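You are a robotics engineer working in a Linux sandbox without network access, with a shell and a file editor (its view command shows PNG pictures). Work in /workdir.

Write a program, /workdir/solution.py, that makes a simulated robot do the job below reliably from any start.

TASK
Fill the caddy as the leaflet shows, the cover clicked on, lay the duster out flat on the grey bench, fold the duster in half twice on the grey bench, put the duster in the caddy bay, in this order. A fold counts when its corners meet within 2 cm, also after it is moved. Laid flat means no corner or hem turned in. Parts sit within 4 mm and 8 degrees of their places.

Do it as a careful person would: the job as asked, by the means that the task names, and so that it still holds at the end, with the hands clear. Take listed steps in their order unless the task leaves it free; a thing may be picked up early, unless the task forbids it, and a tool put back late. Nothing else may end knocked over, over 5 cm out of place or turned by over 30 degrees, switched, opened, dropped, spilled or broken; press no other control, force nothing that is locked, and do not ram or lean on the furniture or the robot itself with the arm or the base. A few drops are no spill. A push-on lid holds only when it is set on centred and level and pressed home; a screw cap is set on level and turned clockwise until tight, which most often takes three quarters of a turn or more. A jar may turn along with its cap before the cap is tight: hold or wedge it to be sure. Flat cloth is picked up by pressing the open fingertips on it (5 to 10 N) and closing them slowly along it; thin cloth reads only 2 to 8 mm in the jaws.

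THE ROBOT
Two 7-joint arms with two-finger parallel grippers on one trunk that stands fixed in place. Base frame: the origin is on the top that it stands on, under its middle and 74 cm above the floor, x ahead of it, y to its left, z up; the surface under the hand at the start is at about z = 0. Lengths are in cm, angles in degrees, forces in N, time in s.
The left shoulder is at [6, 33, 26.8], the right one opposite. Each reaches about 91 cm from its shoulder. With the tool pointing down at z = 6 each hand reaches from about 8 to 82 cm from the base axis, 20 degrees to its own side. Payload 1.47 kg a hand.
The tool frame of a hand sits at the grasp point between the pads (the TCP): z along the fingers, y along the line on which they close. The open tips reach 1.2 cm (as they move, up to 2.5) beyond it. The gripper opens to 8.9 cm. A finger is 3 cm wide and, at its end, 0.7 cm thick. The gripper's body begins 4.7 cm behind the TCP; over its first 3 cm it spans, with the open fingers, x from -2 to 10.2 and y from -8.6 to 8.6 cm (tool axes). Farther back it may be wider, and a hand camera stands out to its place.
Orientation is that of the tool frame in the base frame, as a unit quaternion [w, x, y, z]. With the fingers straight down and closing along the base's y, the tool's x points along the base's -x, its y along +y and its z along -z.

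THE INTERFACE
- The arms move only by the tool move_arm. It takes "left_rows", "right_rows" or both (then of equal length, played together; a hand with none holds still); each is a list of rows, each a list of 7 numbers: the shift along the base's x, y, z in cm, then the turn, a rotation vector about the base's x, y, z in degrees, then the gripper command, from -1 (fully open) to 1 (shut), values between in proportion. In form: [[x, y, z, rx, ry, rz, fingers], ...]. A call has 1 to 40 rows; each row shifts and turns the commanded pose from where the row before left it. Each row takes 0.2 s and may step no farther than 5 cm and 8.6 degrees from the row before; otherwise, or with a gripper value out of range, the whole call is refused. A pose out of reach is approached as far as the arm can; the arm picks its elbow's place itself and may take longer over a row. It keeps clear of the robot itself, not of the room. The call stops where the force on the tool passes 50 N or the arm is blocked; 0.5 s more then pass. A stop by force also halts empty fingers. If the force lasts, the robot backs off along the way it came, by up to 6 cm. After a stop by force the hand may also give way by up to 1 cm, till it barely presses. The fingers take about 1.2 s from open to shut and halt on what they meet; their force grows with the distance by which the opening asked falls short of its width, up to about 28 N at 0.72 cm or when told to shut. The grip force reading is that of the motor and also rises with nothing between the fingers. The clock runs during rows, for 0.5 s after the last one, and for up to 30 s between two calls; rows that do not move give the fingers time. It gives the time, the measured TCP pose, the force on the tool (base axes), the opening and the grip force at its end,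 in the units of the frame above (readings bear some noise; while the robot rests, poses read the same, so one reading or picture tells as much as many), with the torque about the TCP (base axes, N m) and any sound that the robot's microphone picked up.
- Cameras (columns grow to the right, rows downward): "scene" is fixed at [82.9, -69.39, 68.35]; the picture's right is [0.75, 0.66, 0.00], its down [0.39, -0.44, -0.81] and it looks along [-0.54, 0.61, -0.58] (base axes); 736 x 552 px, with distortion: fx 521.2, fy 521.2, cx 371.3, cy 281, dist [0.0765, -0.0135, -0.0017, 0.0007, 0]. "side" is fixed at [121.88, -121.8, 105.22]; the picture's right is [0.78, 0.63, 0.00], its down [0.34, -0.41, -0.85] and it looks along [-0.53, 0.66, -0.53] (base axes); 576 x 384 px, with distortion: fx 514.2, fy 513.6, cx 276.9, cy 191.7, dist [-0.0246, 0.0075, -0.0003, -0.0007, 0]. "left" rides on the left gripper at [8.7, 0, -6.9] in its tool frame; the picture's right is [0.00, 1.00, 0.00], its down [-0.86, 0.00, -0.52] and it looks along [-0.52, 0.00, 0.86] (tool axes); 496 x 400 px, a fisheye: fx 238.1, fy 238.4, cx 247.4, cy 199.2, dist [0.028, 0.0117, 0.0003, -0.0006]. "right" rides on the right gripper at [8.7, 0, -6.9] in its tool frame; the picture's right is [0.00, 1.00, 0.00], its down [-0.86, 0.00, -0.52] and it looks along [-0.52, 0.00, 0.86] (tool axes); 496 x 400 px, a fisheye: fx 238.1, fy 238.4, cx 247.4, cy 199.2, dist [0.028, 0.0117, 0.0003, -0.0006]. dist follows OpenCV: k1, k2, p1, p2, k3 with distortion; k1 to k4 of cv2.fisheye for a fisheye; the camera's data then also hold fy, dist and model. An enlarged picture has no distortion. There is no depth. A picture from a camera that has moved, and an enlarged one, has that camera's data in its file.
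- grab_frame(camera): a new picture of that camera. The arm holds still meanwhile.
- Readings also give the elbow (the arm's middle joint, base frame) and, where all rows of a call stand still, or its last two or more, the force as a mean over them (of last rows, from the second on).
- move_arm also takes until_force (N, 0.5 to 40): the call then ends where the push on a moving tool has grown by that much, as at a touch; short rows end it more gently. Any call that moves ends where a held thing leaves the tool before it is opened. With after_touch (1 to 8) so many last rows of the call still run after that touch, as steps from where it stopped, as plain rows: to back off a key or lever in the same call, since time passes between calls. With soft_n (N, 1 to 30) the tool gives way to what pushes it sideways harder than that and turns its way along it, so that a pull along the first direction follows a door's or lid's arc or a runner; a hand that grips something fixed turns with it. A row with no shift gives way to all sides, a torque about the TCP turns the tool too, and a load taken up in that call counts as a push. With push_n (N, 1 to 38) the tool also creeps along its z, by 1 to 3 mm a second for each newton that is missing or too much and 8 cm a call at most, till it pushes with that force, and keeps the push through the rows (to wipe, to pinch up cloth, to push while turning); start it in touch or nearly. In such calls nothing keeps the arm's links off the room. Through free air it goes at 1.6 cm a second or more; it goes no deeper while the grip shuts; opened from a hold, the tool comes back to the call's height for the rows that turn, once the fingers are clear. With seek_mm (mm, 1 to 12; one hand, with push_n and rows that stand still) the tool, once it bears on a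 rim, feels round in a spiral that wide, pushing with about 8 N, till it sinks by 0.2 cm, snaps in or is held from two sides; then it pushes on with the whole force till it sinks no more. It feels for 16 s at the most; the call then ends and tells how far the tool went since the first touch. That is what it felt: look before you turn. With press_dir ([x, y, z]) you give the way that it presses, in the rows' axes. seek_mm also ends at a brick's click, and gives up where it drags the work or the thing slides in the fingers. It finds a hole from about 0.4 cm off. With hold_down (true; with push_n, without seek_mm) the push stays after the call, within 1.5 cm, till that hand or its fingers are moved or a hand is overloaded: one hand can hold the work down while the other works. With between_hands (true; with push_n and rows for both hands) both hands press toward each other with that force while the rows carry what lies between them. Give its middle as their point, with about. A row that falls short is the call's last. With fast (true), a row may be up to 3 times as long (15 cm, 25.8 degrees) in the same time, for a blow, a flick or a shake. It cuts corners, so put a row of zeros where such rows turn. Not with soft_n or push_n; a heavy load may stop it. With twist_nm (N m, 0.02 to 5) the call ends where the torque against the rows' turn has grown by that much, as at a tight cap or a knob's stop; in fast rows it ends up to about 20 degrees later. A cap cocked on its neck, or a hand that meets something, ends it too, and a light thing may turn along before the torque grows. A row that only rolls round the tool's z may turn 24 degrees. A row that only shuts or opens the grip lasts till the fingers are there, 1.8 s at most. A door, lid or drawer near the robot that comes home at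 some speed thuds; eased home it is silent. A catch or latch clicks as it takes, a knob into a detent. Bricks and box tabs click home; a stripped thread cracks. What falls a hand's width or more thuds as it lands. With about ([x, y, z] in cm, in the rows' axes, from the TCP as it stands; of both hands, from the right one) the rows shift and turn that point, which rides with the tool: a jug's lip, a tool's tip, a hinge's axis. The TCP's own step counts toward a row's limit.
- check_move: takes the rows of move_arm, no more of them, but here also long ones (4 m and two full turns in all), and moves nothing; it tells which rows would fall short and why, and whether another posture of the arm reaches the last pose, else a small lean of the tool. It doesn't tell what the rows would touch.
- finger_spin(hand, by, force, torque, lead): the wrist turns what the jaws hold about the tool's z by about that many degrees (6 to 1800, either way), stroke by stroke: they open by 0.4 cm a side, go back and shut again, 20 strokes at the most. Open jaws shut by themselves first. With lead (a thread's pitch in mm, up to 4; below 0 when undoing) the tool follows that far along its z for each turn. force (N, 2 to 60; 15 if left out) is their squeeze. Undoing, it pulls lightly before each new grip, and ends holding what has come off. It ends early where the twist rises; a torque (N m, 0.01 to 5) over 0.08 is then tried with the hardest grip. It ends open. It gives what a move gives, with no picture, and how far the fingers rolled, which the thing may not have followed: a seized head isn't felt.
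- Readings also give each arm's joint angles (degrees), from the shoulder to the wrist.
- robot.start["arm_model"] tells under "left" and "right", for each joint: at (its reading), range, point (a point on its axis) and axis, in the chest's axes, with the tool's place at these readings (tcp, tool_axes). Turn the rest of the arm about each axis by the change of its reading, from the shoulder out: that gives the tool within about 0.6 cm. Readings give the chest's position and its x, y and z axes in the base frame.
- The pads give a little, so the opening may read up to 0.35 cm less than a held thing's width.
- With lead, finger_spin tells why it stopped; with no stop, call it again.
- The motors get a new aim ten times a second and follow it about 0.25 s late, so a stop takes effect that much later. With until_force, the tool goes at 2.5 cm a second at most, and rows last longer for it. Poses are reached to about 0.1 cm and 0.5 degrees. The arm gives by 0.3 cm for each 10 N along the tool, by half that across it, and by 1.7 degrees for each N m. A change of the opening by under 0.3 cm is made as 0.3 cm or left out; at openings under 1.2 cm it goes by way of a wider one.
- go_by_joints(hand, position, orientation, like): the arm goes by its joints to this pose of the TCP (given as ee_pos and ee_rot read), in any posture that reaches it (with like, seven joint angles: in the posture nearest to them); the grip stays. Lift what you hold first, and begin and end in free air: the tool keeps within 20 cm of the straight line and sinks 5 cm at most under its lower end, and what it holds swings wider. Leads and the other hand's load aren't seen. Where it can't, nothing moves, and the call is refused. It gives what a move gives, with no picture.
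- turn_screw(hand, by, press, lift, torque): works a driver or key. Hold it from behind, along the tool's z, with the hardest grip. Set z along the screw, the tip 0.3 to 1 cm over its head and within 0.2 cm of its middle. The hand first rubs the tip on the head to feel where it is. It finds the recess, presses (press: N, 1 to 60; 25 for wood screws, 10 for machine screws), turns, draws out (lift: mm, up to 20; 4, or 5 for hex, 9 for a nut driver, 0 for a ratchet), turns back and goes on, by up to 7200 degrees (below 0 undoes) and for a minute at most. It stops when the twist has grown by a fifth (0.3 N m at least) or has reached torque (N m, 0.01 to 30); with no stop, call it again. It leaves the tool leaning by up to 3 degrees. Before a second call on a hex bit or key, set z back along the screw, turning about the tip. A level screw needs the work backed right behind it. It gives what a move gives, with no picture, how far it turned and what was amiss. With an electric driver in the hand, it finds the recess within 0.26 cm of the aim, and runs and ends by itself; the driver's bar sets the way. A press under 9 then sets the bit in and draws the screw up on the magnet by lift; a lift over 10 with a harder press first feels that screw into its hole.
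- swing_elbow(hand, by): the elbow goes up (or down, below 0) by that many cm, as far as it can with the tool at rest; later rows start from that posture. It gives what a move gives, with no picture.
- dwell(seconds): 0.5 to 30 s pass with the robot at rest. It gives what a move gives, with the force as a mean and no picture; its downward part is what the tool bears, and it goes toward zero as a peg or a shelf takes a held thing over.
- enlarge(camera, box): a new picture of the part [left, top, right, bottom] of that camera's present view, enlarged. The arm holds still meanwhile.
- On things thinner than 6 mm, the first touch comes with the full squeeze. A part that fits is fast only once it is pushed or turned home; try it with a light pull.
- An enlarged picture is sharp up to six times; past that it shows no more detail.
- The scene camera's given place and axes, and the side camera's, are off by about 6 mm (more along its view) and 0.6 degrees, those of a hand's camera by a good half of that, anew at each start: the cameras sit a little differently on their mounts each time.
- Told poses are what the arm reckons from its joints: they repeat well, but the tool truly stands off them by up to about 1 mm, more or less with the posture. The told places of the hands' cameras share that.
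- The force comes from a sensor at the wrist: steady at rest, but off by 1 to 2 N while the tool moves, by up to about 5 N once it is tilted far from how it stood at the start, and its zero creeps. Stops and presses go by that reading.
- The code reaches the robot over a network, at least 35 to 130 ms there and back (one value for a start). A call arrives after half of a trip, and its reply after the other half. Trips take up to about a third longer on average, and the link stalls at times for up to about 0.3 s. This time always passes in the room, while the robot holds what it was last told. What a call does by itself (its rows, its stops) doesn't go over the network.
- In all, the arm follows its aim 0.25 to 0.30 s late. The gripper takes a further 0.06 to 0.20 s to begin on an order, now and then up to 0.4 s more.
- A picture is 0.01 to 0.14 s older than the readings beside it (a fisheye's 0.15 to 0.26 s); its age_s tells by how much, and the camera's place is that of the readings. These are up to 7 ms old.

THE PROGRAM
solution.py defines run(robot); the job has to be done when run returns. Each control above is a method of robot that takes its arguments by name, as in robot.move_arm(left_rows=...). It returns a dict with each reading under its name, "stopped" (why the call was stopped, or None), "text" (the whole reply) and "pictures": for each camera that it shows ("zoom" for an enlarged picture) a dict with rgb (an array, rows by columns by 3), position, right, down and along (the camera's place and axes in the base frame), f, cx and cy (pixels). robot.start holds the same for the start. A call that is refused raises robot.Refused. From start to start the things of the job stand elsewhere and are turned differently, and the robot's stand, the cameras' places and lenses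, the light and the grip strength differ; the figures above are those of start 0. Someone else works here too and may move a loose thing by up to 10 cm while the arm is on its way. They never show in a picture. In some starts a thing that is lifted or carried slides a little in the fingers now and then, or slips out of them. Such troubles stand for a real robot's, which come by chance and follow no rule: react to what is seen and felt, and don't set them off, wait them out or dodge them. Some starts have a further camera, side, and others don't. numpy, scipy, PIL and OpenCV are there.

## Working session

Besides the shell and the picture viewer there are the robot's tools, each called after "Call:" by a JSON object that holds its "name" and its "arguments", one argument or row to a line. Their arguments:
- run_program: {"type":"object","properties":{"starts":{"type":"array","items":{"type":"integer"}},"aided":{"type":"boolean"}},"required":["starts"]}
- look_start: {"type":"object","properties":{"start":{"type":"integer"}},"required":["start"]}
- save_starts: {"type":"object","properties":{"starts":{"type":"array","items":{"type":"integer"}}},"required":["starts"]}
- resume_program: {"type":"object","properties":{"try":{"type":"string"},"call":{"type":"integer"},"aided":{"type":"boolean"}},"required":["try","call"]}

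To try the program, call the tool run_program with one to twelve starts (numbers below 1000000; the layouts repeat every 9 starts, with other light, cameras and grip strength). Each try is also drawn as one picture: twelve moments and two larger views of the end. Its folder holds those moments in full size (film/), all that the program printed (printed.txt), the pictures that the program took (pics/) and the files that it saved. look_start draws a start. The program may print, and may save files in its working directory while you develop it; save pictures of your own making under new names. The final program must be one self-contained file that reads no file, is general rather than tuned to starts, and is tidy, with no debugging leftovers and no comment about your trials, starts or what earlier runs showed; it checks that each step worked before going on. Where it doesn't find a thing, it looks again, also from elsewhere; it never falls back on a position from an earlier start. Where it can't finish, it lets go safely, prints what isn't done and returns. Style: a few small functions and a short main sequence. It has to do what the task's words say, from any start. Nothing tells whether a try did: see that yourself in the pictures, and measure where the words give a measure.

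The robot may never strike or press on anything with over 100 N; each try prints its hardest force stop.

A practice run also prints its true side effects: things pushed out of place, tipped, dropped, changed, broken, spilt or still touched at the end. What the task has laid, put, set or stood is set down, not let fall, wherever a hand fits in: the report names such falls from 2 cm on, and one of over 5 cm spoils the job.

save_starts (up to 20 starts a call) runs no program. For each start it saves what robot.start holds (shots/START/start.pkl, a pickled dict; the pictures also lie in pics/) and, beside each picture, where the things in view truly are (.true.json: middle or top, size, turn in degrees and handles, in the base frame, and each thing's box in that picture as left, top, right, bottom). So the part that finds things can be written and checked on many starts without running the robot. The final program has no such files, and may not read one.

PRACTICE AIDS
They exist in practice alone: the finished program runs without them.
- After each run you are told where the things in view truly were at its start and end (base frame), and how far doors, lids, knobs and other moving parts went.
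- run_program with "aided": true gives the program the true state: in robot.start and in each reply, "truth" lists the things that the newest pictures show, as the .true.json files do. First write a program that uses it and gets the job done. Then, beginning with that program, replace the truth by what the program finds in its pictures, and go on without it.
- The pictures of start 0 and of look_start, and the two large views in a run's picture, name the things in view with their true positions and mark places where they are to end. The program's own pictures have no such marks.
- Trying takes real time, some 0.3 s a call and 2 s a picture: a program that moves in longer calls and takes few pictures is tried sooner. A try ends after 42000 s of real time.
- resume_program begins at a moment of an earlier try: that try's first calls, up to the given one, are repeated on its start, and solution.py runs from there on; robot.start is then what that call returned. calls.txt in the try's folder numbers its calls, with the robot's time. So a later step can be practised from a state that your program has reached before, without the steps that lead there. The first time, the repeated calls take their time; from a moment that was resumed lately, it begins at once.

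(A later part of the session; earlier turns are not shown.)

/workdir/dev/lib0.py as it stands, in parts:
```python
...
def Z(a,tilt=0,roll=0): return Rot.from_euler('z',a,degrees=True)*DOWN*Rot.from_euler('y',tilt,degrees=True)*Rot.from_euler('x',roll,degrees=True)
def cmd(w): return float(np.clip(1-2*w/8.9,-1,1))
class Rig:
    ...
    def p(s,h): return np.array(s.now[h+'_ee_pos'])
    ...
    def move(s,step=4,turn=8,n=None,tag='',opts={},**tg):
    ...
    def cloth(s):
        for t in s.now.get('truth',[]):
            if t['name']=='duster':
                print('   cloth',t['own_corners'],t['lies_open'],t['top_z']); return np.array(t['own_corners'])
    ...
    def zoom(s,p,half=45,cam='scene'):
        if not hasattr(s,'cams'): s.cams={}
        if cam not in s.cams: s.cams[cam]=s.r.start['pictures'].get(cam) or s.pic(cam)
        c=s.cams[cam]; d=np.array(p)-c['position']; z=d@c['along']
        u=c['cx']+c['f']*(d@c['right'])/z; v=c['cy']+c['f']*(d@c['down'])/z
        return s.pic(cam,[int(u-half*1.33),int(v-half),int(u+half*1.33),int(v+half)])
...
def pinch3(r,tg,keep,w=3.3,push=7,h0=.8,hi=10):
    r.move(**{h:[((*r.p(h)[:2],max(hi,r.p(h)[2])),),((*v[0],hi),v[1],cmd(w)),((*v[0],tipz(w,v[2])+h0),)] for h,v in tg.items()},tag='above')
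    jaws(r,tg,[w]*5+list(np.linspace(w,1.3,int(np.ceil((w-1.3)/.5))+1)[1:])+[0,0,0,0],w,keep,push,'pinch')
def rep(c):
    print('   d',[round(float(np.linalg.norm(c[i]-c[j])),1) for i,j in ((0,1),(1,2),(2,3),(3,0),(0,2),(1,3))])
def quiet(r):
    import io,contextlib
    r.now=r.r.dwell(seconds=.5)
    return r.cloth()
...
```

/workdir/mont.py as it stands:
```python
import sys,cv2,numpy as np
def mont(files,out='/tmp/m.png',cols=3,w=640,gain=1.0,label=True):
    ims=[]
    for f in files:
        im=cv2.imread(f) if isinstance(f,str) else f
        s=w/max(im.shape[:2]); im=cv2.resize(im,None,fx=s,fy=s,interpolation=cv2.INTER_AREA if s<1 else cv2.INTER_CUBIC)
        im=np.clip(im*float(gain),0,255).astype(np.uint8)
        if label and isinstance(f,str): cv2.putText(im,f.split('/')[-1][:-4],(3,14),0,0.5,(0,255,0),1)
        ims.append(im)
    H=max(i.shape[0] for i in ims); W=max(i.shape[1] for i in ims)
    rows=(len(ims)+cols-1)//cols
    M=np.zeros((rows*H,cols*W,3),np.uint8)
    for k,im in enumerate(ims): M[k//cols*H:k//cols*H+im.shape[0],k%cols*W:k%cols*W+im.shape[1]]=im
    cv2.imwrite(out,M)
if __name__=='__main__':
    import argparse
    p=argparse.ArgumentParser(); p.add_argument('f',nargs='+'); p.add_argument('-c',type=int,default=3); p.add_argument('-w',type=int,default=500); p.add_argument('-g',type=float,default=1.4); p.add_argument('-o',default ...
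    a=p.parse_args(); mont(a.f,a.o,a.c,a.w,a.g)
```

Call:
{"name": "resume_program", "arguments": {
  "try": "runs/014_start0",
  "call": 43,
  "aided": true
}}

```text
start 0: the program ran to its end; ended at 114 s after 12 calls; force stops 0; side effects: none; picture: runs/015_start0/film.png
truly, at the start (base frame, cm): pump bottle middle [33.5, -36.5, 6.6], turned 111.0 degrees; slim black marker middle [29.2, -25.3, 6.9], turned 111.0 degrees; slim orange marker middle [31.2, -30.4, 6.9], turned 111.0 degrees; red eraser middle [39.7, -24.6, 2.5], turned 111.0 degrees; pump cover middle [43.2, -33.9, 2.6], turned 111.0 degrees; duster middle [27.4, 2.8, 2.0], its own corners [[36.1, 7.5, 0.3], [35.7, -2.5, 0.4], [17.6, -3.1, 0.3], [26.1, 14.9, 0.6]], 29% lying open; grey bench top [12.6, -2.0, 0.0], turned -90.0 degrees; caddy bay top [37.6, 39.0, 0.6], turned 90.0 degrees; cleaning caddy middle [37.6, 35.0, 2.0], turned 90.0 degrees; small parts board middle [36.4, -30.1, 1.9], turned 111.0 degrees
truly, at the end (base frame, cm): pump bottle middle [33.5, -36.5, 6.6], turned 111.0 degrees; slim black marker middle [29.2, -25.3, 6.9], turned 111.0 degrees; slim orange marker middle [31.2, -30.4, 6.9], turned 111.0 degrees; red eraser middle [39.7, -24.6, 2.5], turned 111.0 degrees; pump cover middle [43.2, -33.9, 2.6], turned 111.0 degrees; duster middle [32.6, -5.9, 1.6], its own corners [[40.1, -13.7, 1.4], [40.2, -12.7, 0.9], [39.1, -13.0, 0.3], [36.4, -2.8, 3.3]], 25% lying open; grey bench top [12.6, -2.0, 0.0], turned -90.0 degrees; caddy bay top [37.6, 39.0, 0.6], turned 90.0 degrees; small parts board middle [36.4, -30.1, 1.9], turned 111.0 degrees
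   cloth [[39.4, 18.3, 1.0], [40.0, -11.3, 1.2], [38.9, -11.6, 0.3], [38.2, 18.2, 0.5]] 0.51 1.8
[ t=90 real=3] r [ 38.01 -50.01  27.97] F[0.0, 0.0, 0.0] w0.0 g21.6 l [33.04 16.98 17.99] F[0.2, -0.2, -0.1] w0.0 g21.0 
[above t=98 real=10] l [31.52 18.05  3.49] F[0.3, -0.2, 0.2] w5.01 g0.0 
[pinch t=105 real=32] l [31.69 17.97  3.09] F[-1.7, -1.0, 8.5] w0.96 g27.5 
[ t=110 real=49] l [32.12 -8.01  5.68] F[-0.4, 0.4, 1.9] w0.92 g26.8 
   cloth [[36.6, -3.5, 4.0], [40.2, -12.7, 1.2], [39.1, -13.0, 0.3], [35.3, -2.9, 3.1]] 0.24 4.7
[ t=112 real=55] l [32.12 -8.01  5.61] F[0.2, -0.4, 0.9] w3.0 g0.1 
[ t=114 real=60] l [ 32.21 -12.    18.6 ] F[0.2, -0.3, -0.3] w3.04 g0.1 
   cloth [[40.1, -13.7, 1.4], [40.2, -12.7, 0.9], [39.1, -13.0, 0.3], [36.4, -2.8, 3.3]] 0.25 5.2
   d [1.1, 1.3, 11.0, 11.7, 1.6, 10.9]
```

```bash
cd /workdir; d=$(ls -d runs/* | tail -1); python3 mont.py $(ls $d/pics/*zoom.png | tail -2) -w 500 -c 2
```

```text
(no output)
```

View /tmp/m.png

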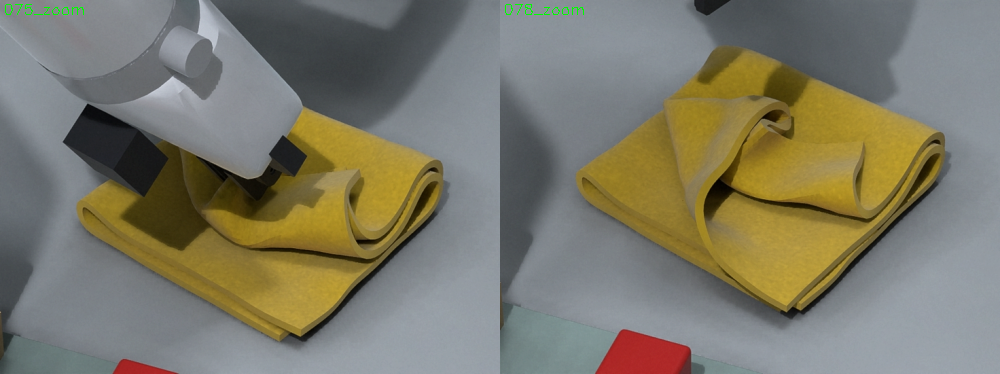

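```bash
cd /workdir; ls; ls dev runs; cat dev/lib0.py; cat dev/e8.py; cat last.sh; cat mont.py; cat /tmp/k.py
```

```text
dev
last.sh
mont.py
pics
runs
shots
solution.py
start0
dev:
e1.py
e2.py
e3.py
e4.py
e5.py
e6.py
e7.py
e8.py
lib0.py

runs:
002_start11
003_start0
003_start14
004_start0
005_start0
006_start0
007_start0
008_start0
009_start0
010_start0
011_start0
012_start0
013_start0
014_start0
015_start0
import numpy as np, time, cv2
from scipy.spatial.transform import Rotation as Rot
np.set_printoptions(precision=2,suppress=True)
def rot(q): return Rot.from_quat([q[1],q[2],q[3],q[0]])
DOWN=rot([0,0,1,0])
def Z(a,tilt=0,roll=0): return Rot.from_euler('z',a,degrees=True)*DOWN*Rot.from_euler('y',tilt,degrees=True)*Rot.from_euler('x',roll,degrees=True)
def cmd(w): return float(np.clip(1-2*w/8.9,-1,1))
class Rig:
    def __init__(s,robot):
        s.r=robot; s.now=robot.start; s.t0=time.time()
        s.g={h:(1.0 if s.now[h+'_grip_width']<1.2 else cmd(s.now[h+'_grip_width'])) for h in('left','right')}
    def p(s,h): return np.array(s.now[h+'_ee_pos'])
    def R(s,h): return rot(s.now[h+'_ee_rot'])
    def log(s,hs,tag=''):
        n=s.now
        print(f"[{tag} t={n['t']:.0f} real={time.time()-s.t0:.0f}]",*[f"{h[0]} {s.p(h)} F{n[h+'_force']} w{n[h+'_grip_width']} g{n[h+'_gripper_force']}" for h in hs],(n['stopped'] or '')[:70],*[l[:200] for l in n['text'].split('\n') if not l.startswith(('t:','left_','right_','chest','hardest','stops so','stopped','left joints','right joints'))])
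    def move(s,step=4,turn=8,n=None,tag='',opts={},**tg):
        # tg: hand=[(p,R,g),...] or (p,R,g)
        tg={h:(v if isinstance(v,list) else [v]) for h,v in tg.items()}
        cur={h:(s.p(h),s.R(h),s.g[h]) for h in tg}; rows={h:[] for h in tg}
        for k in range(max(len(v) for v in tg.values())):
            seg={}
            for h,v in tg.items():
                w=tuple(v[min(k,len(v)-1)])+(None,None); p0,R0,g0=cur[h]
                p=p0 if w[0] is None else np.array(w[0],float); R=R0 if w[1] is None else w[1]; g=g0 if w[2] is None else w[2]
                seg[h]=(p-p0,(R*R0.inv()).as_rotvec(degrees=True),g0,g); cur[h]=(p,R,g)
            m=n or int(max([1]+[max(np.ceil(np.linalg.norm(d)/step),np.ceil(np.linalg.norm(r)/turn)) for d,r,_,_ in seg.values()]))
            for h,(d,r,g0,g) in seg.items():
                rows[h]+=[[*map(float,d/m),*map(float,r/m),float(g0+(g-g0)*(i+1)/m)] for i in range(m)]
        N=len(next(iter(rows.values())))
        for i in range(0,N,40):
            s.now=s.r.move_arm(**{h+'_rows':v[i:i+40] for h,v in rows.items()},**opts)
            if s.now['stopped']: break
        for h in tg: s.g[h]=cur[h][2]
        s.log(tg,tag)
    def cloth(s):
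        for t in s.now.get('truth',[]):
            if t['name']=='duster':
                print('   cloth',t['own_corners'],t['lies_open'],t['top_z']); return np.array(t['own_corners'])
    def pic(s,cam,box=None):
        z=s.r.enlarge(camera=cam,box=box) if box else s.r.grab_frame(camera=cam)
        if 'truth' in z: s.now['truth']=z['truth']
        return list(z['pictures'].values())[0]
    def pinch(s,h,xy,R,w=3,z0=5,push=6):
        s.move(**{h:[((*xy,max(z0,s.p(h)[2])),R,cmd(w)),((*xy,z0),)]},tag='above')
        s.move(**{h:((*xy,1.5),)},step=.4,opts=dict(until_force=4),tag='touch')
        s.move(**{h:(None,None,1.0)},n=10,opts=dict(push_n=push),tag='close')
    def zoom(s,p,half=45,cam='scene'):
        if not hasattr(s,'cams'): s.cams={}
        if cam not in s.cams: s.cams[cam]=s.r.start['pictures'].get(cam) or s.pic(cam)
        c=s.cams[cam]; d=np.array(p)-c['position']; z=d@c['along']
        u=c['cx']+c['f']*(d@c['right'])/z; v=c['cy']+c['f']*(d@c['down'])/z
        return s.pic(cam,[int(u-half*1.33),int(v-half),int(u+half*1.33),int(v+half)])
def unit(v): v=np.array(v,float); return v/np.linalg.norm(v)
def ang(v): return float(np.degrees(np.arctan2(v[1],v[0])))
def tipz(w,tilt=0):
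    e=1.2+np.sqrt(5.5**2-(w/2-.9)**2)-4.2
    t=np.radians(abs(tilt)); return e*np.cos(t)+1.5*np.sin(t)
def pinch2(r,tg,w=4.5,push=7,h0=1.0,hi=10):
    # tg: hand -> (tcp xy,R,tilt)
    r.move(**{h:[((*r.p(h)[:2],max(hi,r.p(h)[2])),),((*v[0],hi),v[1],cmd(w)),((*v[0],tipz(w,v[2])+h0),)] for h,v in tg.items()},tag='above')
    ws=[w]*5+list(np.arange(w-1,1.3,-1))+[0,0,0]
    r.now=r.r.move_arm(**{h+'_rows':[[0,0,0,0,0,0,cmd(x)] for x in ws] for h in tg},push_n=push)
    for h in tg: r.g[h]=1.0
    r.log(tg,'pinch')
def letgo(r,hs,w=4.5,up=8):
    r.move(**{h:(None,None,cmd(w)) for h in hs},n=2,tag='open')
    r.move(**{h:(r.p(h)+[0,0,up],) for h in hs},step=2,tag='up')
def lay(r,yc,x0,x1,Rl,Rr,z=34):
    d=12
    r.move(left=[(r.p('left')+[0,0,10],),((x0,yc+d-1,z),Rl)],right=[(r.p('right')+[0,0,10],),((x0,yc-d+1,z),Rr)],step=2.5,tag='lift')
    r.move(left=((x0,yc+17,z),),right=((x0,yc-17,z),),step=.5,opts=dict(until_force=2),tag='stretch')
    r.pic('scene',[200,50,560,330]);r.cloth()
    d=(r.p('left')[1]-r.p('right')[1])/2-.3
    s=np.sign(x1-x0)
    path=[(x0+s*1,30),(x0+s*5,26),(x1-s*3,5.5),(x1,3.4)]
    r.move(left=[((x,yc+d,z),) for x,z in path],right=[((x,yc-d,z),) for x,z in path],step=2,tag='lay')
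    r.cloth()
    letgo(r,('left','right'))
    r.pic('scene',[250,150,560,400]);return r.cloth()
def jaws(r,hs,ws,w0,keep,push,tag):
    # run openings ws; keep: hand -> unit vector toward the finger that stays put
    rows={}
    for h in hs:
        k=np.array(keep[h],float); last=w0; rows[h]=[]
        for x in ws:
            d=k*(last-x)/2; rows[h].append([float(d[0]),float(d[1]),0,0,0,0,cmd(x)]); last=x
        r.g[h]=cmd(ws[-1])
    r.now=r.r.move_arm(**{h+'_rows':v for h,v in rows.items()},**({'push_n':push} if push else {}))
    r.log(hs,tag)
def pinch3(r,tg,keep,w=3.3,push=7,h0=.8,hi=10):
    r.move(**{h:[((*r.p(h)[:2],max(hi,r.p(h)[2])),),((*v[0],hi),v[1],cmd(w)),((*v[0],tipz(w,v[2])+h0),)] for h,v in tg.items()},tag='above')
    jaws(r,tg,[w]*5+list(np.linspace(w,1.3,int(np.ceil((w-1.3)/.5))+1)[1:])+[0,0,0,0],w,keep,push,'pinch')
def rep(c):
    print('   d',[round(float(np.linalg.norm(c[i]-c[j])),1) for i,j in ((0,1),(1,2),(2,3),(3,0),(0,2),(1,3))])
def quiet(r):
    import io,contextlib
    r.now=r.r.dwell(seconds=.5)
    return r.cloth()
def fold1(r,c,zrel=4.3,w=4.5,a=.5,over=0):
    e=unit(c[3,:2]-c[2,:2]); n=np.array([-e[1],e[0]])
    R=Z(ang(-n)); keep={'left':-e,'right':e}; side=a+w/2
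    pinch3(r,{'left':(c[3,:2]-side*e,R,0),'right':(c[2,:2]+side*e,R,0)},keep,w=w,push=9)
    A={h:r.p(h)[:2] for h in keep}
    m=(c[0,:2]+c[1,:2])/2+n*over; e2=unit(c[0,:2]-c[1,:2])
    B={'left':m+e2*12.0,'right':m-e2*12.0}
    S={'left':c[3,:2]-2.9*e,'right':c[2,:2]+2.9*e}
    P=lambda h,f,z:((*(S[h]+(B[h]-S[h])*f),z),)
    r.move(**{h:[P(h,.03,6),P(h,.2,10),P(h,.5,13),P(h,.8,10),P(h,.97,6),P(h,1,zrel)] for h in A},step=1.5)
    r.zoom((12,-5,3),50);r.cloth()
    r.move(**{h:(None,None,cmd(3)) for h in A},n=1)
    r.move(**{h:(r.p(h)+[0,0,10],) for h in A},step=2)
    r.zoom((14,0,3),70);c=r.cloth();rep(c); return c

def fold(r,c,i,j,k,l,t0=0,t1=50,short=3,zrel=4.5,w=4.5,a=.5,ins=0,half=10.7):
    # carries corners i (left hand), j (right hand) onto k, l ; camera trails
    e=unit(c[i,:2]-c[j,:2]); n=np.array([-e[1],e[0]])
    if n@(c[k,:2]-c[i,:2])<0: n=-n
    yaw=ang(n); keep={'left':-e,'right':e}; side=a+w/2
    def pose(tip,z,t):
        R=Z(yaw,t); return (np.r_[tip,z]-R.apply([0,0,2.45]),R)
    tg={}
    for h,q in (('left',c[i,:2]-side*e),('right',c[j,:2]+side*e)):
        p,R=pose(q+ins*n,0,t0); tg[h]=(p[:2],R,t0)
    pinch3(r,tg,keep,w=w,push=9)
    S={h:(r.p(h)+r.R(h).apply([0,0,2.45]))[:2] for h in keep}
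    m=(c[k,:2]+c[l,:2])/2-n*short; e2=unit(c[k,:2]-c[l,:2])
    B={'left':m+e2*half,'right':m-e2*half}
    P=lambda h,f,z,u:pose(S[h]+(B[h]-S[h])*f,z,t0+(t1-t0)*u)
    r.move(**{h:[P(h,.03,3.5,.1),P(h,.2,8,.4),P(h,.5,11,.8),P(h,.8,8,1),P(h,1,zrel,1)] for h in S},step=1.5)
    r.zoom((*B['right'],3),50);r.cloth()
    r.move(**{h:(None,None,cmd(3)) for h in S},n=1)
    r.move(**{h:(r.p(h)+[*(n*4),8],) for h in S},step=2)
    r.move(**{h:(r.p(h)+[0,0,5],Z(yaw)) for h in S})
    r.zoom((*m,1),70);c=r.cloth();print('  err',c[i]-c[k],c[j]-c[l]); return c
def wipe(r,tg,push=3,hi=8,z=3.9):
    # tg: hand -> (xy0, xy1, R)
    r.move(**{h:[((*r.p(h)[:2],max(hi,r.p(h)[2])),),((*v[0],hi),v[2],1.0),((*v[0],z),)] for h,v in tg.items()},tag='above')
    n=12
    r.now=r.r.move_arm(**{h+'_rows':[[0,0,0,0,0,0,1]]*5+[[*map(float,(v[1]-v[0])/n),0,0,0,0,1]]*n for h,v in tg.items()},push_n=push)
    r.log(tg,'wipe')
    r.move(**{h:(r.p(h)+[0,0,6],) for h in tg},step=2)
def fold2(r,h,p,q,t0=-15,t1=50,short=4.3,zrel=3.5,w=5,push=10):
    n=unit(q-p); yaw=ang(n); q=q-n*short
    def pose(tip,z,t):
        R=Z(yaw,t); return (np.r_[tip,z]-R.apply([0,0,2.45]),R)
    pp,R=pose(p,0,t0)
    pinch3(r,{h:(pp[:2],R,t0)},{h:(0,0)},w=w,push=push,h0=1.3)
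    P=lambda f,z,u:pose(p+(q-p)*f,z,t0+(t1-t0)*u)
    r.move(**{h:[P(.03,3.5,.1),P(.2,8,.4),P(.5,11,.8),P(.8,8,1),P(1,zrel,1)]},step=1.5)
    r.zoom((*q,3),50);r.cloth()
    r.move(**{h:(None,None,cmd(3))},n=1)
    r.move(**{h:[(r.p(h)+[*(n*4),8],),(r.p(h)+[*(n*4),13],Z(yaw))]},step=2)
    r.zoom((*q,1),50);c=r.cloth();rep(c); return c
def spread(r,h,p,R,push=3,z=4.6,w=7):
    r.move(**{h:[((*p,9),R,1.0),((*p,z),)]},tag='above')
    jaws(r,[h],[0]*5+list(np.linspace(1.5,w,7)),0,{h:(0,0)},push,'spread')
    r.move(**{h:(r.p(h)+[0,0,6],)},step=2)
def run(robot):
    r=Rig(robot)
    c=quiet(r)
    e=unit(c[3,:2]-c[2,:2]); n=np.array([e[1],-e[0]]); R=Z(ang(n))
    p=(c[1,:2]+c[2,:2])/2-n*7.2; q=(c[0,:2]+c[3,:2])/2-n*7.2
    r.move(right=[((38,-12,25),),((38,-50,28),Z(-60))],left=((33,17,18),Z(0)))
    r.r.go_by_joints(hand='left',position=[32,17,18],orientation=[float(x) for x in np.roll(Z(-90).as_quat(),1)],like=[40,-10,-10,125,0,60,110])
    r.now=robot.dwell(seconds=.5)
    c=fold2(r,'left',q,p,t0=0,t1=35,short=5,zrel=4)
#!/bin/bash
# montage of the last run's pictures
d=$(ls -d runs/* | tail -1); echo $d
python3 mont.py $(ls $d/pics/*.png | grep -v /000_) -w ${1:-450} -c ${2:-3}
import sys,cv2,numpy as np
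def mont(files,out='/tmp/m.png',cols=3,w=640,gain=1.0,label=True):
    ims=[]
    for f in files:
        im=cv2.imread(f) if isinstance(f,str) else f
        s=w/max(im.shape[:2]); im=cv2.resize(im,None,fx=s,fy=s,interpolation=cv2.INTER_AREA if s<1 else cv2.INTER_CUBIC)
        im=np.clip(im*float(gain),0,255).astype(np.uint8)
        if label and isinstance(f,str): cv2.putText(im,f.split('/')[-1][:-4],(3,14),0,0.5,(0,255,0),1)
        ims.append(im)
    H=max(i.shape[0] for i in ims); W=max(i.shape[1] for i in ims)
    rows=(len(ims)+cols-1)//cols
    M=np.zeros((rows*H,cols*W,3),np.uint8)
    for k,im in enumerate(ims): M[k//cols*H:k//cols*H+im.shape[0],k%cols*W:k%cols*W+im.shape[1]]=im
    cv2.imwrite(out,M)
if __name__=='__main__':
    import argparse
    p=argparse.ArgumentParser(); p.add_argument('f',nargs='+'); p.add_argument('-c',type=int,default=3); p.add_argument('-w',type=int,default=500); p.add_argument('-g',type=float,default=1.4); p.add_argument('-o',default='/tmp/m.png')
    a=p.parse_args(); mont(a.f,a.o,a.c,a.w,a.g)
import pickle,numpy as np
from scipy.spatial.transform import Rotation as Rot
d=pickle.load(open('/workdir/shots/0/start.pkl','rb'))
def fk(m,q):
    R=np.eye(3);t=np.zeros(3);P=[];A=[]
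    for a,p,ax,qq in zip(m['at'],m['point'],m['axis'],q):
        p=np.array(p)+[0,0,26.8];ax=np.array(ax)/np.linalg.norm(ax)
        P.append(R@p+t);A.append(R@ax)
        r=Rot.from_rotvec(ax*np.radians(qq-a)).as_matrix()
        t=t+R@(p-r@p);R=R@r
    return R@(np.array(m['tcp'])+[0,0,26.8])+t,R@np.array(m['tool_axes']).T,np.array(P),np.array(A)
def Z(a): return (Rot.from_euler('z',a,degrees=True)*Rot.from_quat([0,1,0,0])).as_matrix()
def track(m,q,p,R):
    p0,R0,_,_=fk(m,q);q=np.array(q,float)
    rv=Rot.from_matrix(R@R0.T).as_rotvec()
    for k in range(1,61):
        f=min(1,k/50)
        pt=p0+(np.array(p)-p0)*f;Rt=Rot.from_rotvec(rv*f).as_matrix()@R0
        pc,Rc,P,A=fk(m,q)
        J=np.vstack([np.cross(A,pc-P).T,A.T])
        e=np.r_[pt-pc,Rot.from_matrix(Rt@Rc.T).as_rotvec()]
        q+=np.degrees(np.linalg.pinv(J)@e)
    return q
m=d['arm_model']['right']
np.set_printoptions(precision=1,suppress=True)
q=m['at']
for p,y,qq in (([36,-18,25],0,[60.3,-31.6,-28.5,138.7,-15.4,70.3,-139.1]),([33,2,17],-10,[70.2,-1.3,-17.8,128.4,-0.5,52.7,-117.8]),([40,-30,22],0,[50.9,-32.9,-40.2,141.3,-22.6,67,-155])):
    print(track(m,q,p,Z(y)),qq,fk(m,qq)[0]);q=qq
m=d['arm_model']['left']
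print(track(m,m['at'],[36,22,30],Z(0)),[36.5, -32.3, -12.8, 133.9, -6.9, 77.8, -152.9])
print(track(m,[33.8, -36.1, -18.2, 128.7, -10.6, 86.1, -160.3],[35.62,40,34.57],Z(0)),[32.0, -41.2, -29.9, 127.0, -19.3, 90.3, -171.4])
print(track(m,[32.0, -41.2, -29.9, 127.0, -19.3, 90.3, -171.4],[55,24,18],Z(-45)),[119.7, -58.1, -85.1, 110.5, -58.4, 83.3, -175.3])
for h in ('left','right'):
    p,R,P,A=fk(d['arm_model'][h],np.zeros(7));print(p,R,P,A,sep='\n')
```

```bash
cd /workdir; ls start0/pics runs/015_start0 runs/015_start0/pics; cat shots/0/../../pics/*000_scene.true.json 2>/dev/null | head -0; ls pics | head -20; ls shots/0 shots/0/* | head -30
```

```text
runs/015_start0:
calls.txt
film
film.png
pics
printed.txt
solution.py

runs/015_start0/pics:
063_zoom.json
063_zoom.png
074_scene.json
074_scene.png
075_zoom.json
075_zoom.png
078_zoom.json
078_zoom.png

start0/pics:
000_left.json
000_left.png
000_right.json
000_right.png
000_scene.json
000_scene.png
000_side.json
000_side.png
shots/0/start.pkl

shots/0:
pics
start.pkl

shots/0/pics:
000_left.json
000_left.png
000_left.true.json
000_right.json
000_right.png
000_right.true.json
000_scene.json
000_scene.png
000_scene.true.json
000_side.json
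000_side.png
000_side.true.json
```

View /workdir/start0/pics/000_scene.png

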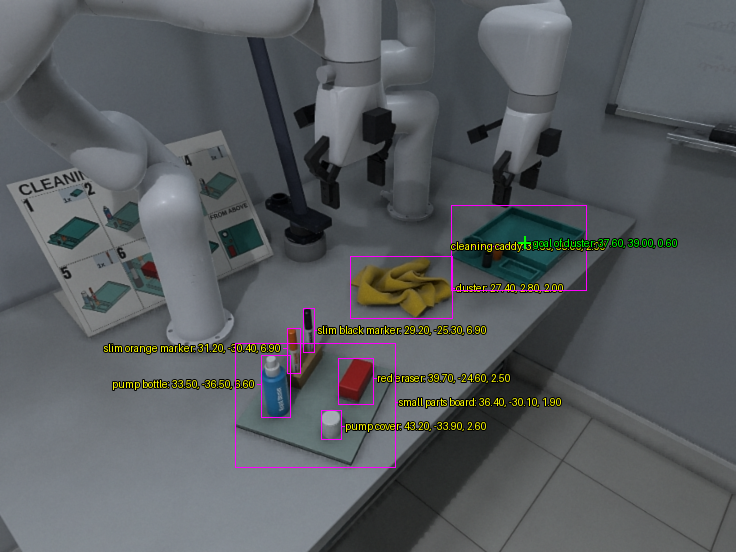

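```bash
cd /workdir; cat runs/010_start0/calls.txt | cut -c1-150 | sed -n 20,34p; cat runs/014_start0/calls.txt | cut -c1-150 | sed -n 36,48p; grep -n cloth runs/014_start0/printed.txt | cut -c1-200; grep -n cloth runs/012_start0/printed.txt | head -2| cut -c1-200; cat dev/e7.py; python3 -c "
import json
for t in json.load(open('shots/0/pics/000_scene.true.json')) if isinstance(json.load(open('shots/0/pics/000_scene.true.json')),list) else json.load(open('shots/0/pics/000_scene.true.json')).items(): print(t)
"
```

```text
20 51.5 s move_arm
21 51.6 s enlarge
22 51.6 s grab_frame
23 51.7 s enlarge
24 54.0 s move_arm
25 56.6 s move_arm
26 58.2 s move_arm
27 58.3 s enlarge
28 61.7 s move_arm
29 64.9 s move_arm
30 65.0 s enlarge
31 66.2 s move_arm
32 66.3 s enlarge
33 71.2 s move_arm
34 71.2 s enlarge
36 77.0 s move_arm
37 77.1 s enlarge
38 78.1 s dwell
39 80.0 s move_arm
40 84.0 s move_arm
41 85.2 s move_arm
42 85.3 s grab_frame
43 85.3 s enlarge
44 87.0 s move_arm
45 89.4 s move_arm
46 94.5 s go_by_joints
47 95.6 s dwell
48 97.4 s move_arm
1:   cloth [[39.7, 16.8, 0.8], [40.3, -10.2, 1.7], [38.9, -11.7, 0.3], [38.4, 18.1, 0.7]] 0.51 2.3
5:   cloth [[39.4, 18.3, 1.0], [40.0, -11.3, 1.2], [38.9, -11.6, 0.3], [38.2, 18.2, 0.5]] 0.51 1.8
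14:   cloth [[34.1, 9.2, 7.4], [40.0, -11.2, 1.2], [38.9, -11.5, 0.3], [31.1, 9.4, 6.1]] 0.33 11.3
17:   cloth [[37.7, 9.5, 3.0], [40.0, -11.2, 1.2], [38.9, -11.5, 0.3], [31.6, 12.3, 0.4]] 0.38 6.5
1:   cloth [[8.7, 17.3, 0.4], [9.0, -11.3, 0.3], [38.1, -11.5, 0.3], [38.0, 18.1, 0.7]] 0.99 1.2
5:   cloth [[8.4, 17.9, 0.3], [8.8, -11.8, 0.3], [9.2, -9.3, 1.2], [9.1, 15.5, 1.2]] 0.45 3.2
def run(robot):
    r=Rig(robot)
    c=quiet(r)
    print(Z(0,30).apply([0,0,1]))
    c=fold(r,c,0,1,3,2,t0=-15,t1=50,zrel=3)
    r.move(right=((35,-25,25),))
    e=unit(c[3,:2]-c[2,:2]); n=np.array([-e[1],e[0]])
    p=(c[0,:2]+c[3,:2])/2+n*7.2; q=(c[1,:2]+c[2,:2])/2+n*7.2
    R=Z(ang(e))
    pinch3(r,{'left':(p-.3*e,R,0)},{'left':(0,0)},w=5,push=10,h0=1.3)
    r.pic('left',[150,120,350,320])
    r.move(left=(r.p('left')+[0,-2,6],),step=1.5)
    r.zoom((*p,3),50);r.cloth()
('time_s', 0.0)
('things', [{'name': 'pump bottle', 'centre': [33.5, -36.5, 6.6], 'size': [3.8, 3.8, 11.4], 'yaw': 111.0, 'tilt': 0, 'foot_top_z': [0.9, 12.3], 'box': [261, 355, 290, 417]}, {'name': 'slim black marker', 'centre': [29.2, -25.3, 6.9], 'size': [1.4, 1.4, 11.2], 'yaw': 111.0, 'tilt': 0, 'foot_top_z': [1.3, 12.5], 'box': [303, 308, 314, 352]}, {'name': 'slim orange marker', 'centre': [31.2, -30.4, 6.9], 'size': [1.4, 1.4, 11.2], 'yaw': 111.0, 'tilt': 0, 'foot_top_z': [1.3, 12.5], 'box': [287, 328, 300, 373]}, {'name': 'red eraser', 'centre': [39.7, -24.6, 2.5], 'size': [7.0, 3.6, 3.2], 'yaw': 111.0, 'tilt': 0, 'foot_top_z': [0.9, 4.1], 'box': [338, 358, 373, 404]}, {'name': 'pump cover', 'centre': [43.2, -33.9, 2.6], 'size': [2.9, 2.9, 3.4], 'yaw': 111.0, 'tilt': 0, 'foot_top_z': [0.9, 4.3], 'box': [321, 410, 341, 439]}, {'name': 'duster', 'centre': [27.4, 2.8, 2.0], 'corners': [[37.2, 7.1, 1.2], [26.1, 14.9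, 0.6], [16.4, 1.2, 0.3], [23.9, -6.8, 0.7]], 'top_z': 6.4, 'own_corners': [[36.1, 7.5, 0.3], [35.7, -2.5, 0.4], [17.6, -3.1, 0.3], [26.1, 14.9, 0.6]], 'lies_open': 0.29, 'box': [350, 256, 452, 318]}, {'name': 'grey bench', 'top': [12.6, -2.0, 0.0], 'size': [138.0, 80.0], 'yaw': -90.0}, {'name': 'caddy bay', 'top': [37.6, 39.0, 0.6], 'size': [18.8, 18.8], 'yaw': 90.0}, {'name': 'cleaning caddy', 'centre': [37.6, 35.0, 2.0], 'size': [28.0, 20.0, 4.0], 'yaw': 90.0, 'tilt': 0, 'foot_top_z': [0.0, 4.0], 'box': [451, 205, 586, 290]}, {'name': 'small parts board', 'centre': [36.4, -30.1, 1.9], 'size': [20.0, 20.0, 3.7], 'yaw': 111.0, 'tilt': 0, 'foot_top_z': [0.0, 3.7], 'box': [235, 343, 395, 467]}])
```

```bash
cd /workdir; cat >> dev/lib0.py <<'E'
def lean(n,t): return Rot.from_rotvec(np.radians(t)*np.array([-n[1],n[0],0]))
def hanglay(r,hs,end,n,roll=30,top=19,run=20,zend=1.0,wopen=3):
    # end: hand -> tip xy at the end; n: direction of travel
    R0={h:r.R(h) for h in hs}
    def pose(h,back,z,u):
        R=lean(n,roll*u)*R0[h]; return (np.r_[end[h]-n*back,z]-R.apply([0,0,2.45]),R)
    mid=np.mean([r.p(h) for h in hs],0); em=np.mean([end[h] for h in hs],0)
    r.move(**{h:[(r.p(h)+[0,0,4],),pose(h,run,top-2.5,0)] for h in hs},step=2,tag='hang')
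    r.zoom((*(em-n*run),9),70);r.cloth()
    r.move(**{h:[pose(h,run-2,11.5,0),pose(h,3,zend+2,1),pose(h,0,zend,1)] for h in hs},step=1.5,tag='lay')
    r.zoom((*(em-n*7),2),70);r.cloth()
    r.move(**{h:(None,None,cmd(wopen)) for h in hs},n=1)
    r.move(**{h:[(r.p(h)+[*(n*3),6],),(r.p(h)+[*(n*3),15],R0[h])] for h in hs},step=2)
    r.zoom((*(em-n*7),1),70);c=r.cloth();rep(c); return c
E
cat > dev/e9.py <<'E'
def run(robot):
    r=Rig(robot)
    c=quiet(r)
    print(r.now['left_joint angles'],r.now['right_joint angles'],r.p('left'),r.p('right'))
    L=(c[0,:2]+c[3,:2])/2; Rr=(c[1,:2]+c[2,:2])/2; L[0]=Rr[0]=23.3
    r.move(left=((28,20,15),Z(45)),right=((28,-14,15),Z(45)))
    pinch3(r,{'left':(L,Z(90),0),'right':(Rr,Z(90),0)},{'left':(0,0),'right':(0,0)},w=4.5,push=9)
    n=np.array([1.,0])
    c=hanglay(r,('left','right'),{'left':np.array([42,L[1]-.5]),'right':np.array([42,Rr[1]+.5])},n,roll=30)
E
cat dev/lib0.py dev/e9.py > solution.py
```

```text
(no output)
```

Call:
{"name": "resume_program", "arguments": {
  "try": "runs/010_start0",
  "call": 27,
  "aided": true
}}

```text
start 0: the program ran to its end; ended at 79 s after 12 calls; force stops 0; side effects: none; picture: runs/016_start0/film.png
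truly, at the start (base frame, cm): pump bottle middle [33.5, -36.5, 6.6], turned 111.0 degrees; slim black marker middle [29.2, -25.3, 6.9], turned 111.0 degrees; slim orange marker middle [31.2, -30.4, 6.9], turned 111.0 degrees; red eraser middle [39.7, -24.6, 2.5], turned 111.0 degrees; pump cover middle [43.2, -33.9, 2.6], turned 111.0 degrees; duster middle [27.4, 2.8, 2.0], its own corners [[36.1, 7.5, 0.3], [35.7, -2.5, 0.4], [17.6, -3.1, 0.3], [26.1, 14.9, 0.6]], 29% lying open; grey bench top [12.6, -2.0, 0.0], turned -90.0 degrees; caddy bay top [37.6, 39.0, 0.6], turned 90.0 degrees; cleaning caddy middle [37.6, 35.0, 2.0], turned 90.0 degrees; small parts board middle [36.4, -30.1, 1.9], turned 111.0 degrees
truly, at the end (base frame, cm): pump bottle middle [19.9, -44.4, 1.9], turned 53.0 degrees; slim black marker middle [29.2, -25.3, 6.9], turned 111.0 degrees; slim orange marker middle [31.2, -30.4, 6.9], turned 109.0 degrees; red eraser middle [39.7, -24.6, 2.5], turned 111.0 degrees; pump cover middle [43.2, -33.9, 2.6], turned 111.0 degrees; duster middle [29.5, 3.2, 0.9], its own corners [[26.6, 17.6, 0.3], [22.4, -11.5, 0.3], [25.4, -11.6, 0.3], [28.3, 17.8, 0.3]], 44% lying open; grey bench top [12.6, -2.0, 0.0], turned -90.0 degrees; caddy bay top [37.6, 39.0, 0.6], turned 90.0 degrees; cleaning caddy middle [37.6, 35.0, 2.0], turned 90.0 degrees; small parts board middle [36.4, -30.1, 1.9], turned 111.0 degrees
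   cloth [[8.7, 17.3, 0.4], [9.0, -11.3, 0.3], [38.1, -11.5, 0.3], [38.0, 18.1, 0.7]] 0.99 1.2
[103.0, -74.7, -53.0, 149.5, -50.8, 95.6, -101.1] [71.3, -39.0, 10.7, 168.8, 8.7, 50.3, -106.1] [29.99 19.98 19.91] [10.02 -8.83 11.97]
[ t=61 real=2] l [27.94 19.96 14.99] F[-0.1, 0.1, 0.1] w4.49 g0.0 r [ 28.06 -14.01  14.98] F[0.3, -0.1, 0.0] w5.04 g0.1 
[above t=64 real=4] l [23.34 17.7   3.18] F[0.1, -0.2, -0.1] w4.49 g0.0 r [ 23.17 -11.4    3.09] F[-0.3, 0.1, 0.2] w4.45 g0.0 
[pinch t=70 real=28] l [23.47 17.57  2.81] F[-0.8, -1.0, 9.3] w0.48 g16.9 r [ 23.37 -11.34   2.82] F[1.1, -0.2, 9.1] w0.4 g28.3 
[hang t=72 real=39] l [21.91 17.29 18.69] F[-0.1, -0.2, -0.2] w0.44 g17.1 r [ 21.81 -10.96  18.63] F[0.0, 0.1, -0.2] w0.4 g27.7 
   cloth [[22.3, 17.8, 2.9], [21.5, -11.4, 2.7], [24.1, -11.3, 2.8], [23.8, 18.0, 3.0]] 0.12 17.5
[lay t=75 real=53] l [34.05 17.29  8.4 ] F[-0.1, -0.1, -0.3] w0.44 g16.6 r [ 32.74 -10.81   9.22] F[-0.2, 0.2, 0.0] w0.4 g28.4  right hand out of reach, approached as far as the arm can: row 12 (row 12: joint 2, 7 at its end (1 is at the shoulder); short by 1.5 cm and 2.0 degrees)
   cloth [[26.6, 17.6, 0.3], [22.1, -11.4, 0.3], [25.2, -11.5, 0.3], [28.4, 17.8, 0.3]] 0.35 8.0
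[ t=77 real=58] l [33.96 17.24  8.44] F[0.0, -0.1, -0.1] w2.96 g0.1 r [ 32.76 -10.84   9.23] F[0.0, 0.2, 0.0] w3.0 g0.1 
[ t=79 real=60] l [36.95 17.29 23.46] F[0.0, 0.0, -0.1] w2.96 g0.0 r [ 35.65 -10.84  24.25] F[0.0, 0.1, 0.0] w3.0 g0.0 
   cloth [[26.6, 17.6, 0.3], [22.4, -11.5, 0.3], [25.4, -11.6, 0.3], [28.3, 17.8, 0.3]] 0.44 2.9
   d [29.4, 3.0, 29.5, 1.7, 29.2, 29.9]
```

```bash
cd /workdir; ./last.sh 500 2; cat runs/016_start0/calls.txt | tail -14
```

```text
runs/016_start0
26 58.2 s move_arm
27 58.3 s enlarge
28 59.4 s dwell
29 61.2 s move_arm
30 63.6 s move_arm
31 69.5 s move_arm
32 72.0 s move_arm
33 72.1 s grab_frame
34 72.2 s enlarge
35 75.2 s move_arm
36 75.3 s enlarge
37 76.7 s move_arm
38 79.1 s move_arm
39 79.2 s enlarge
```

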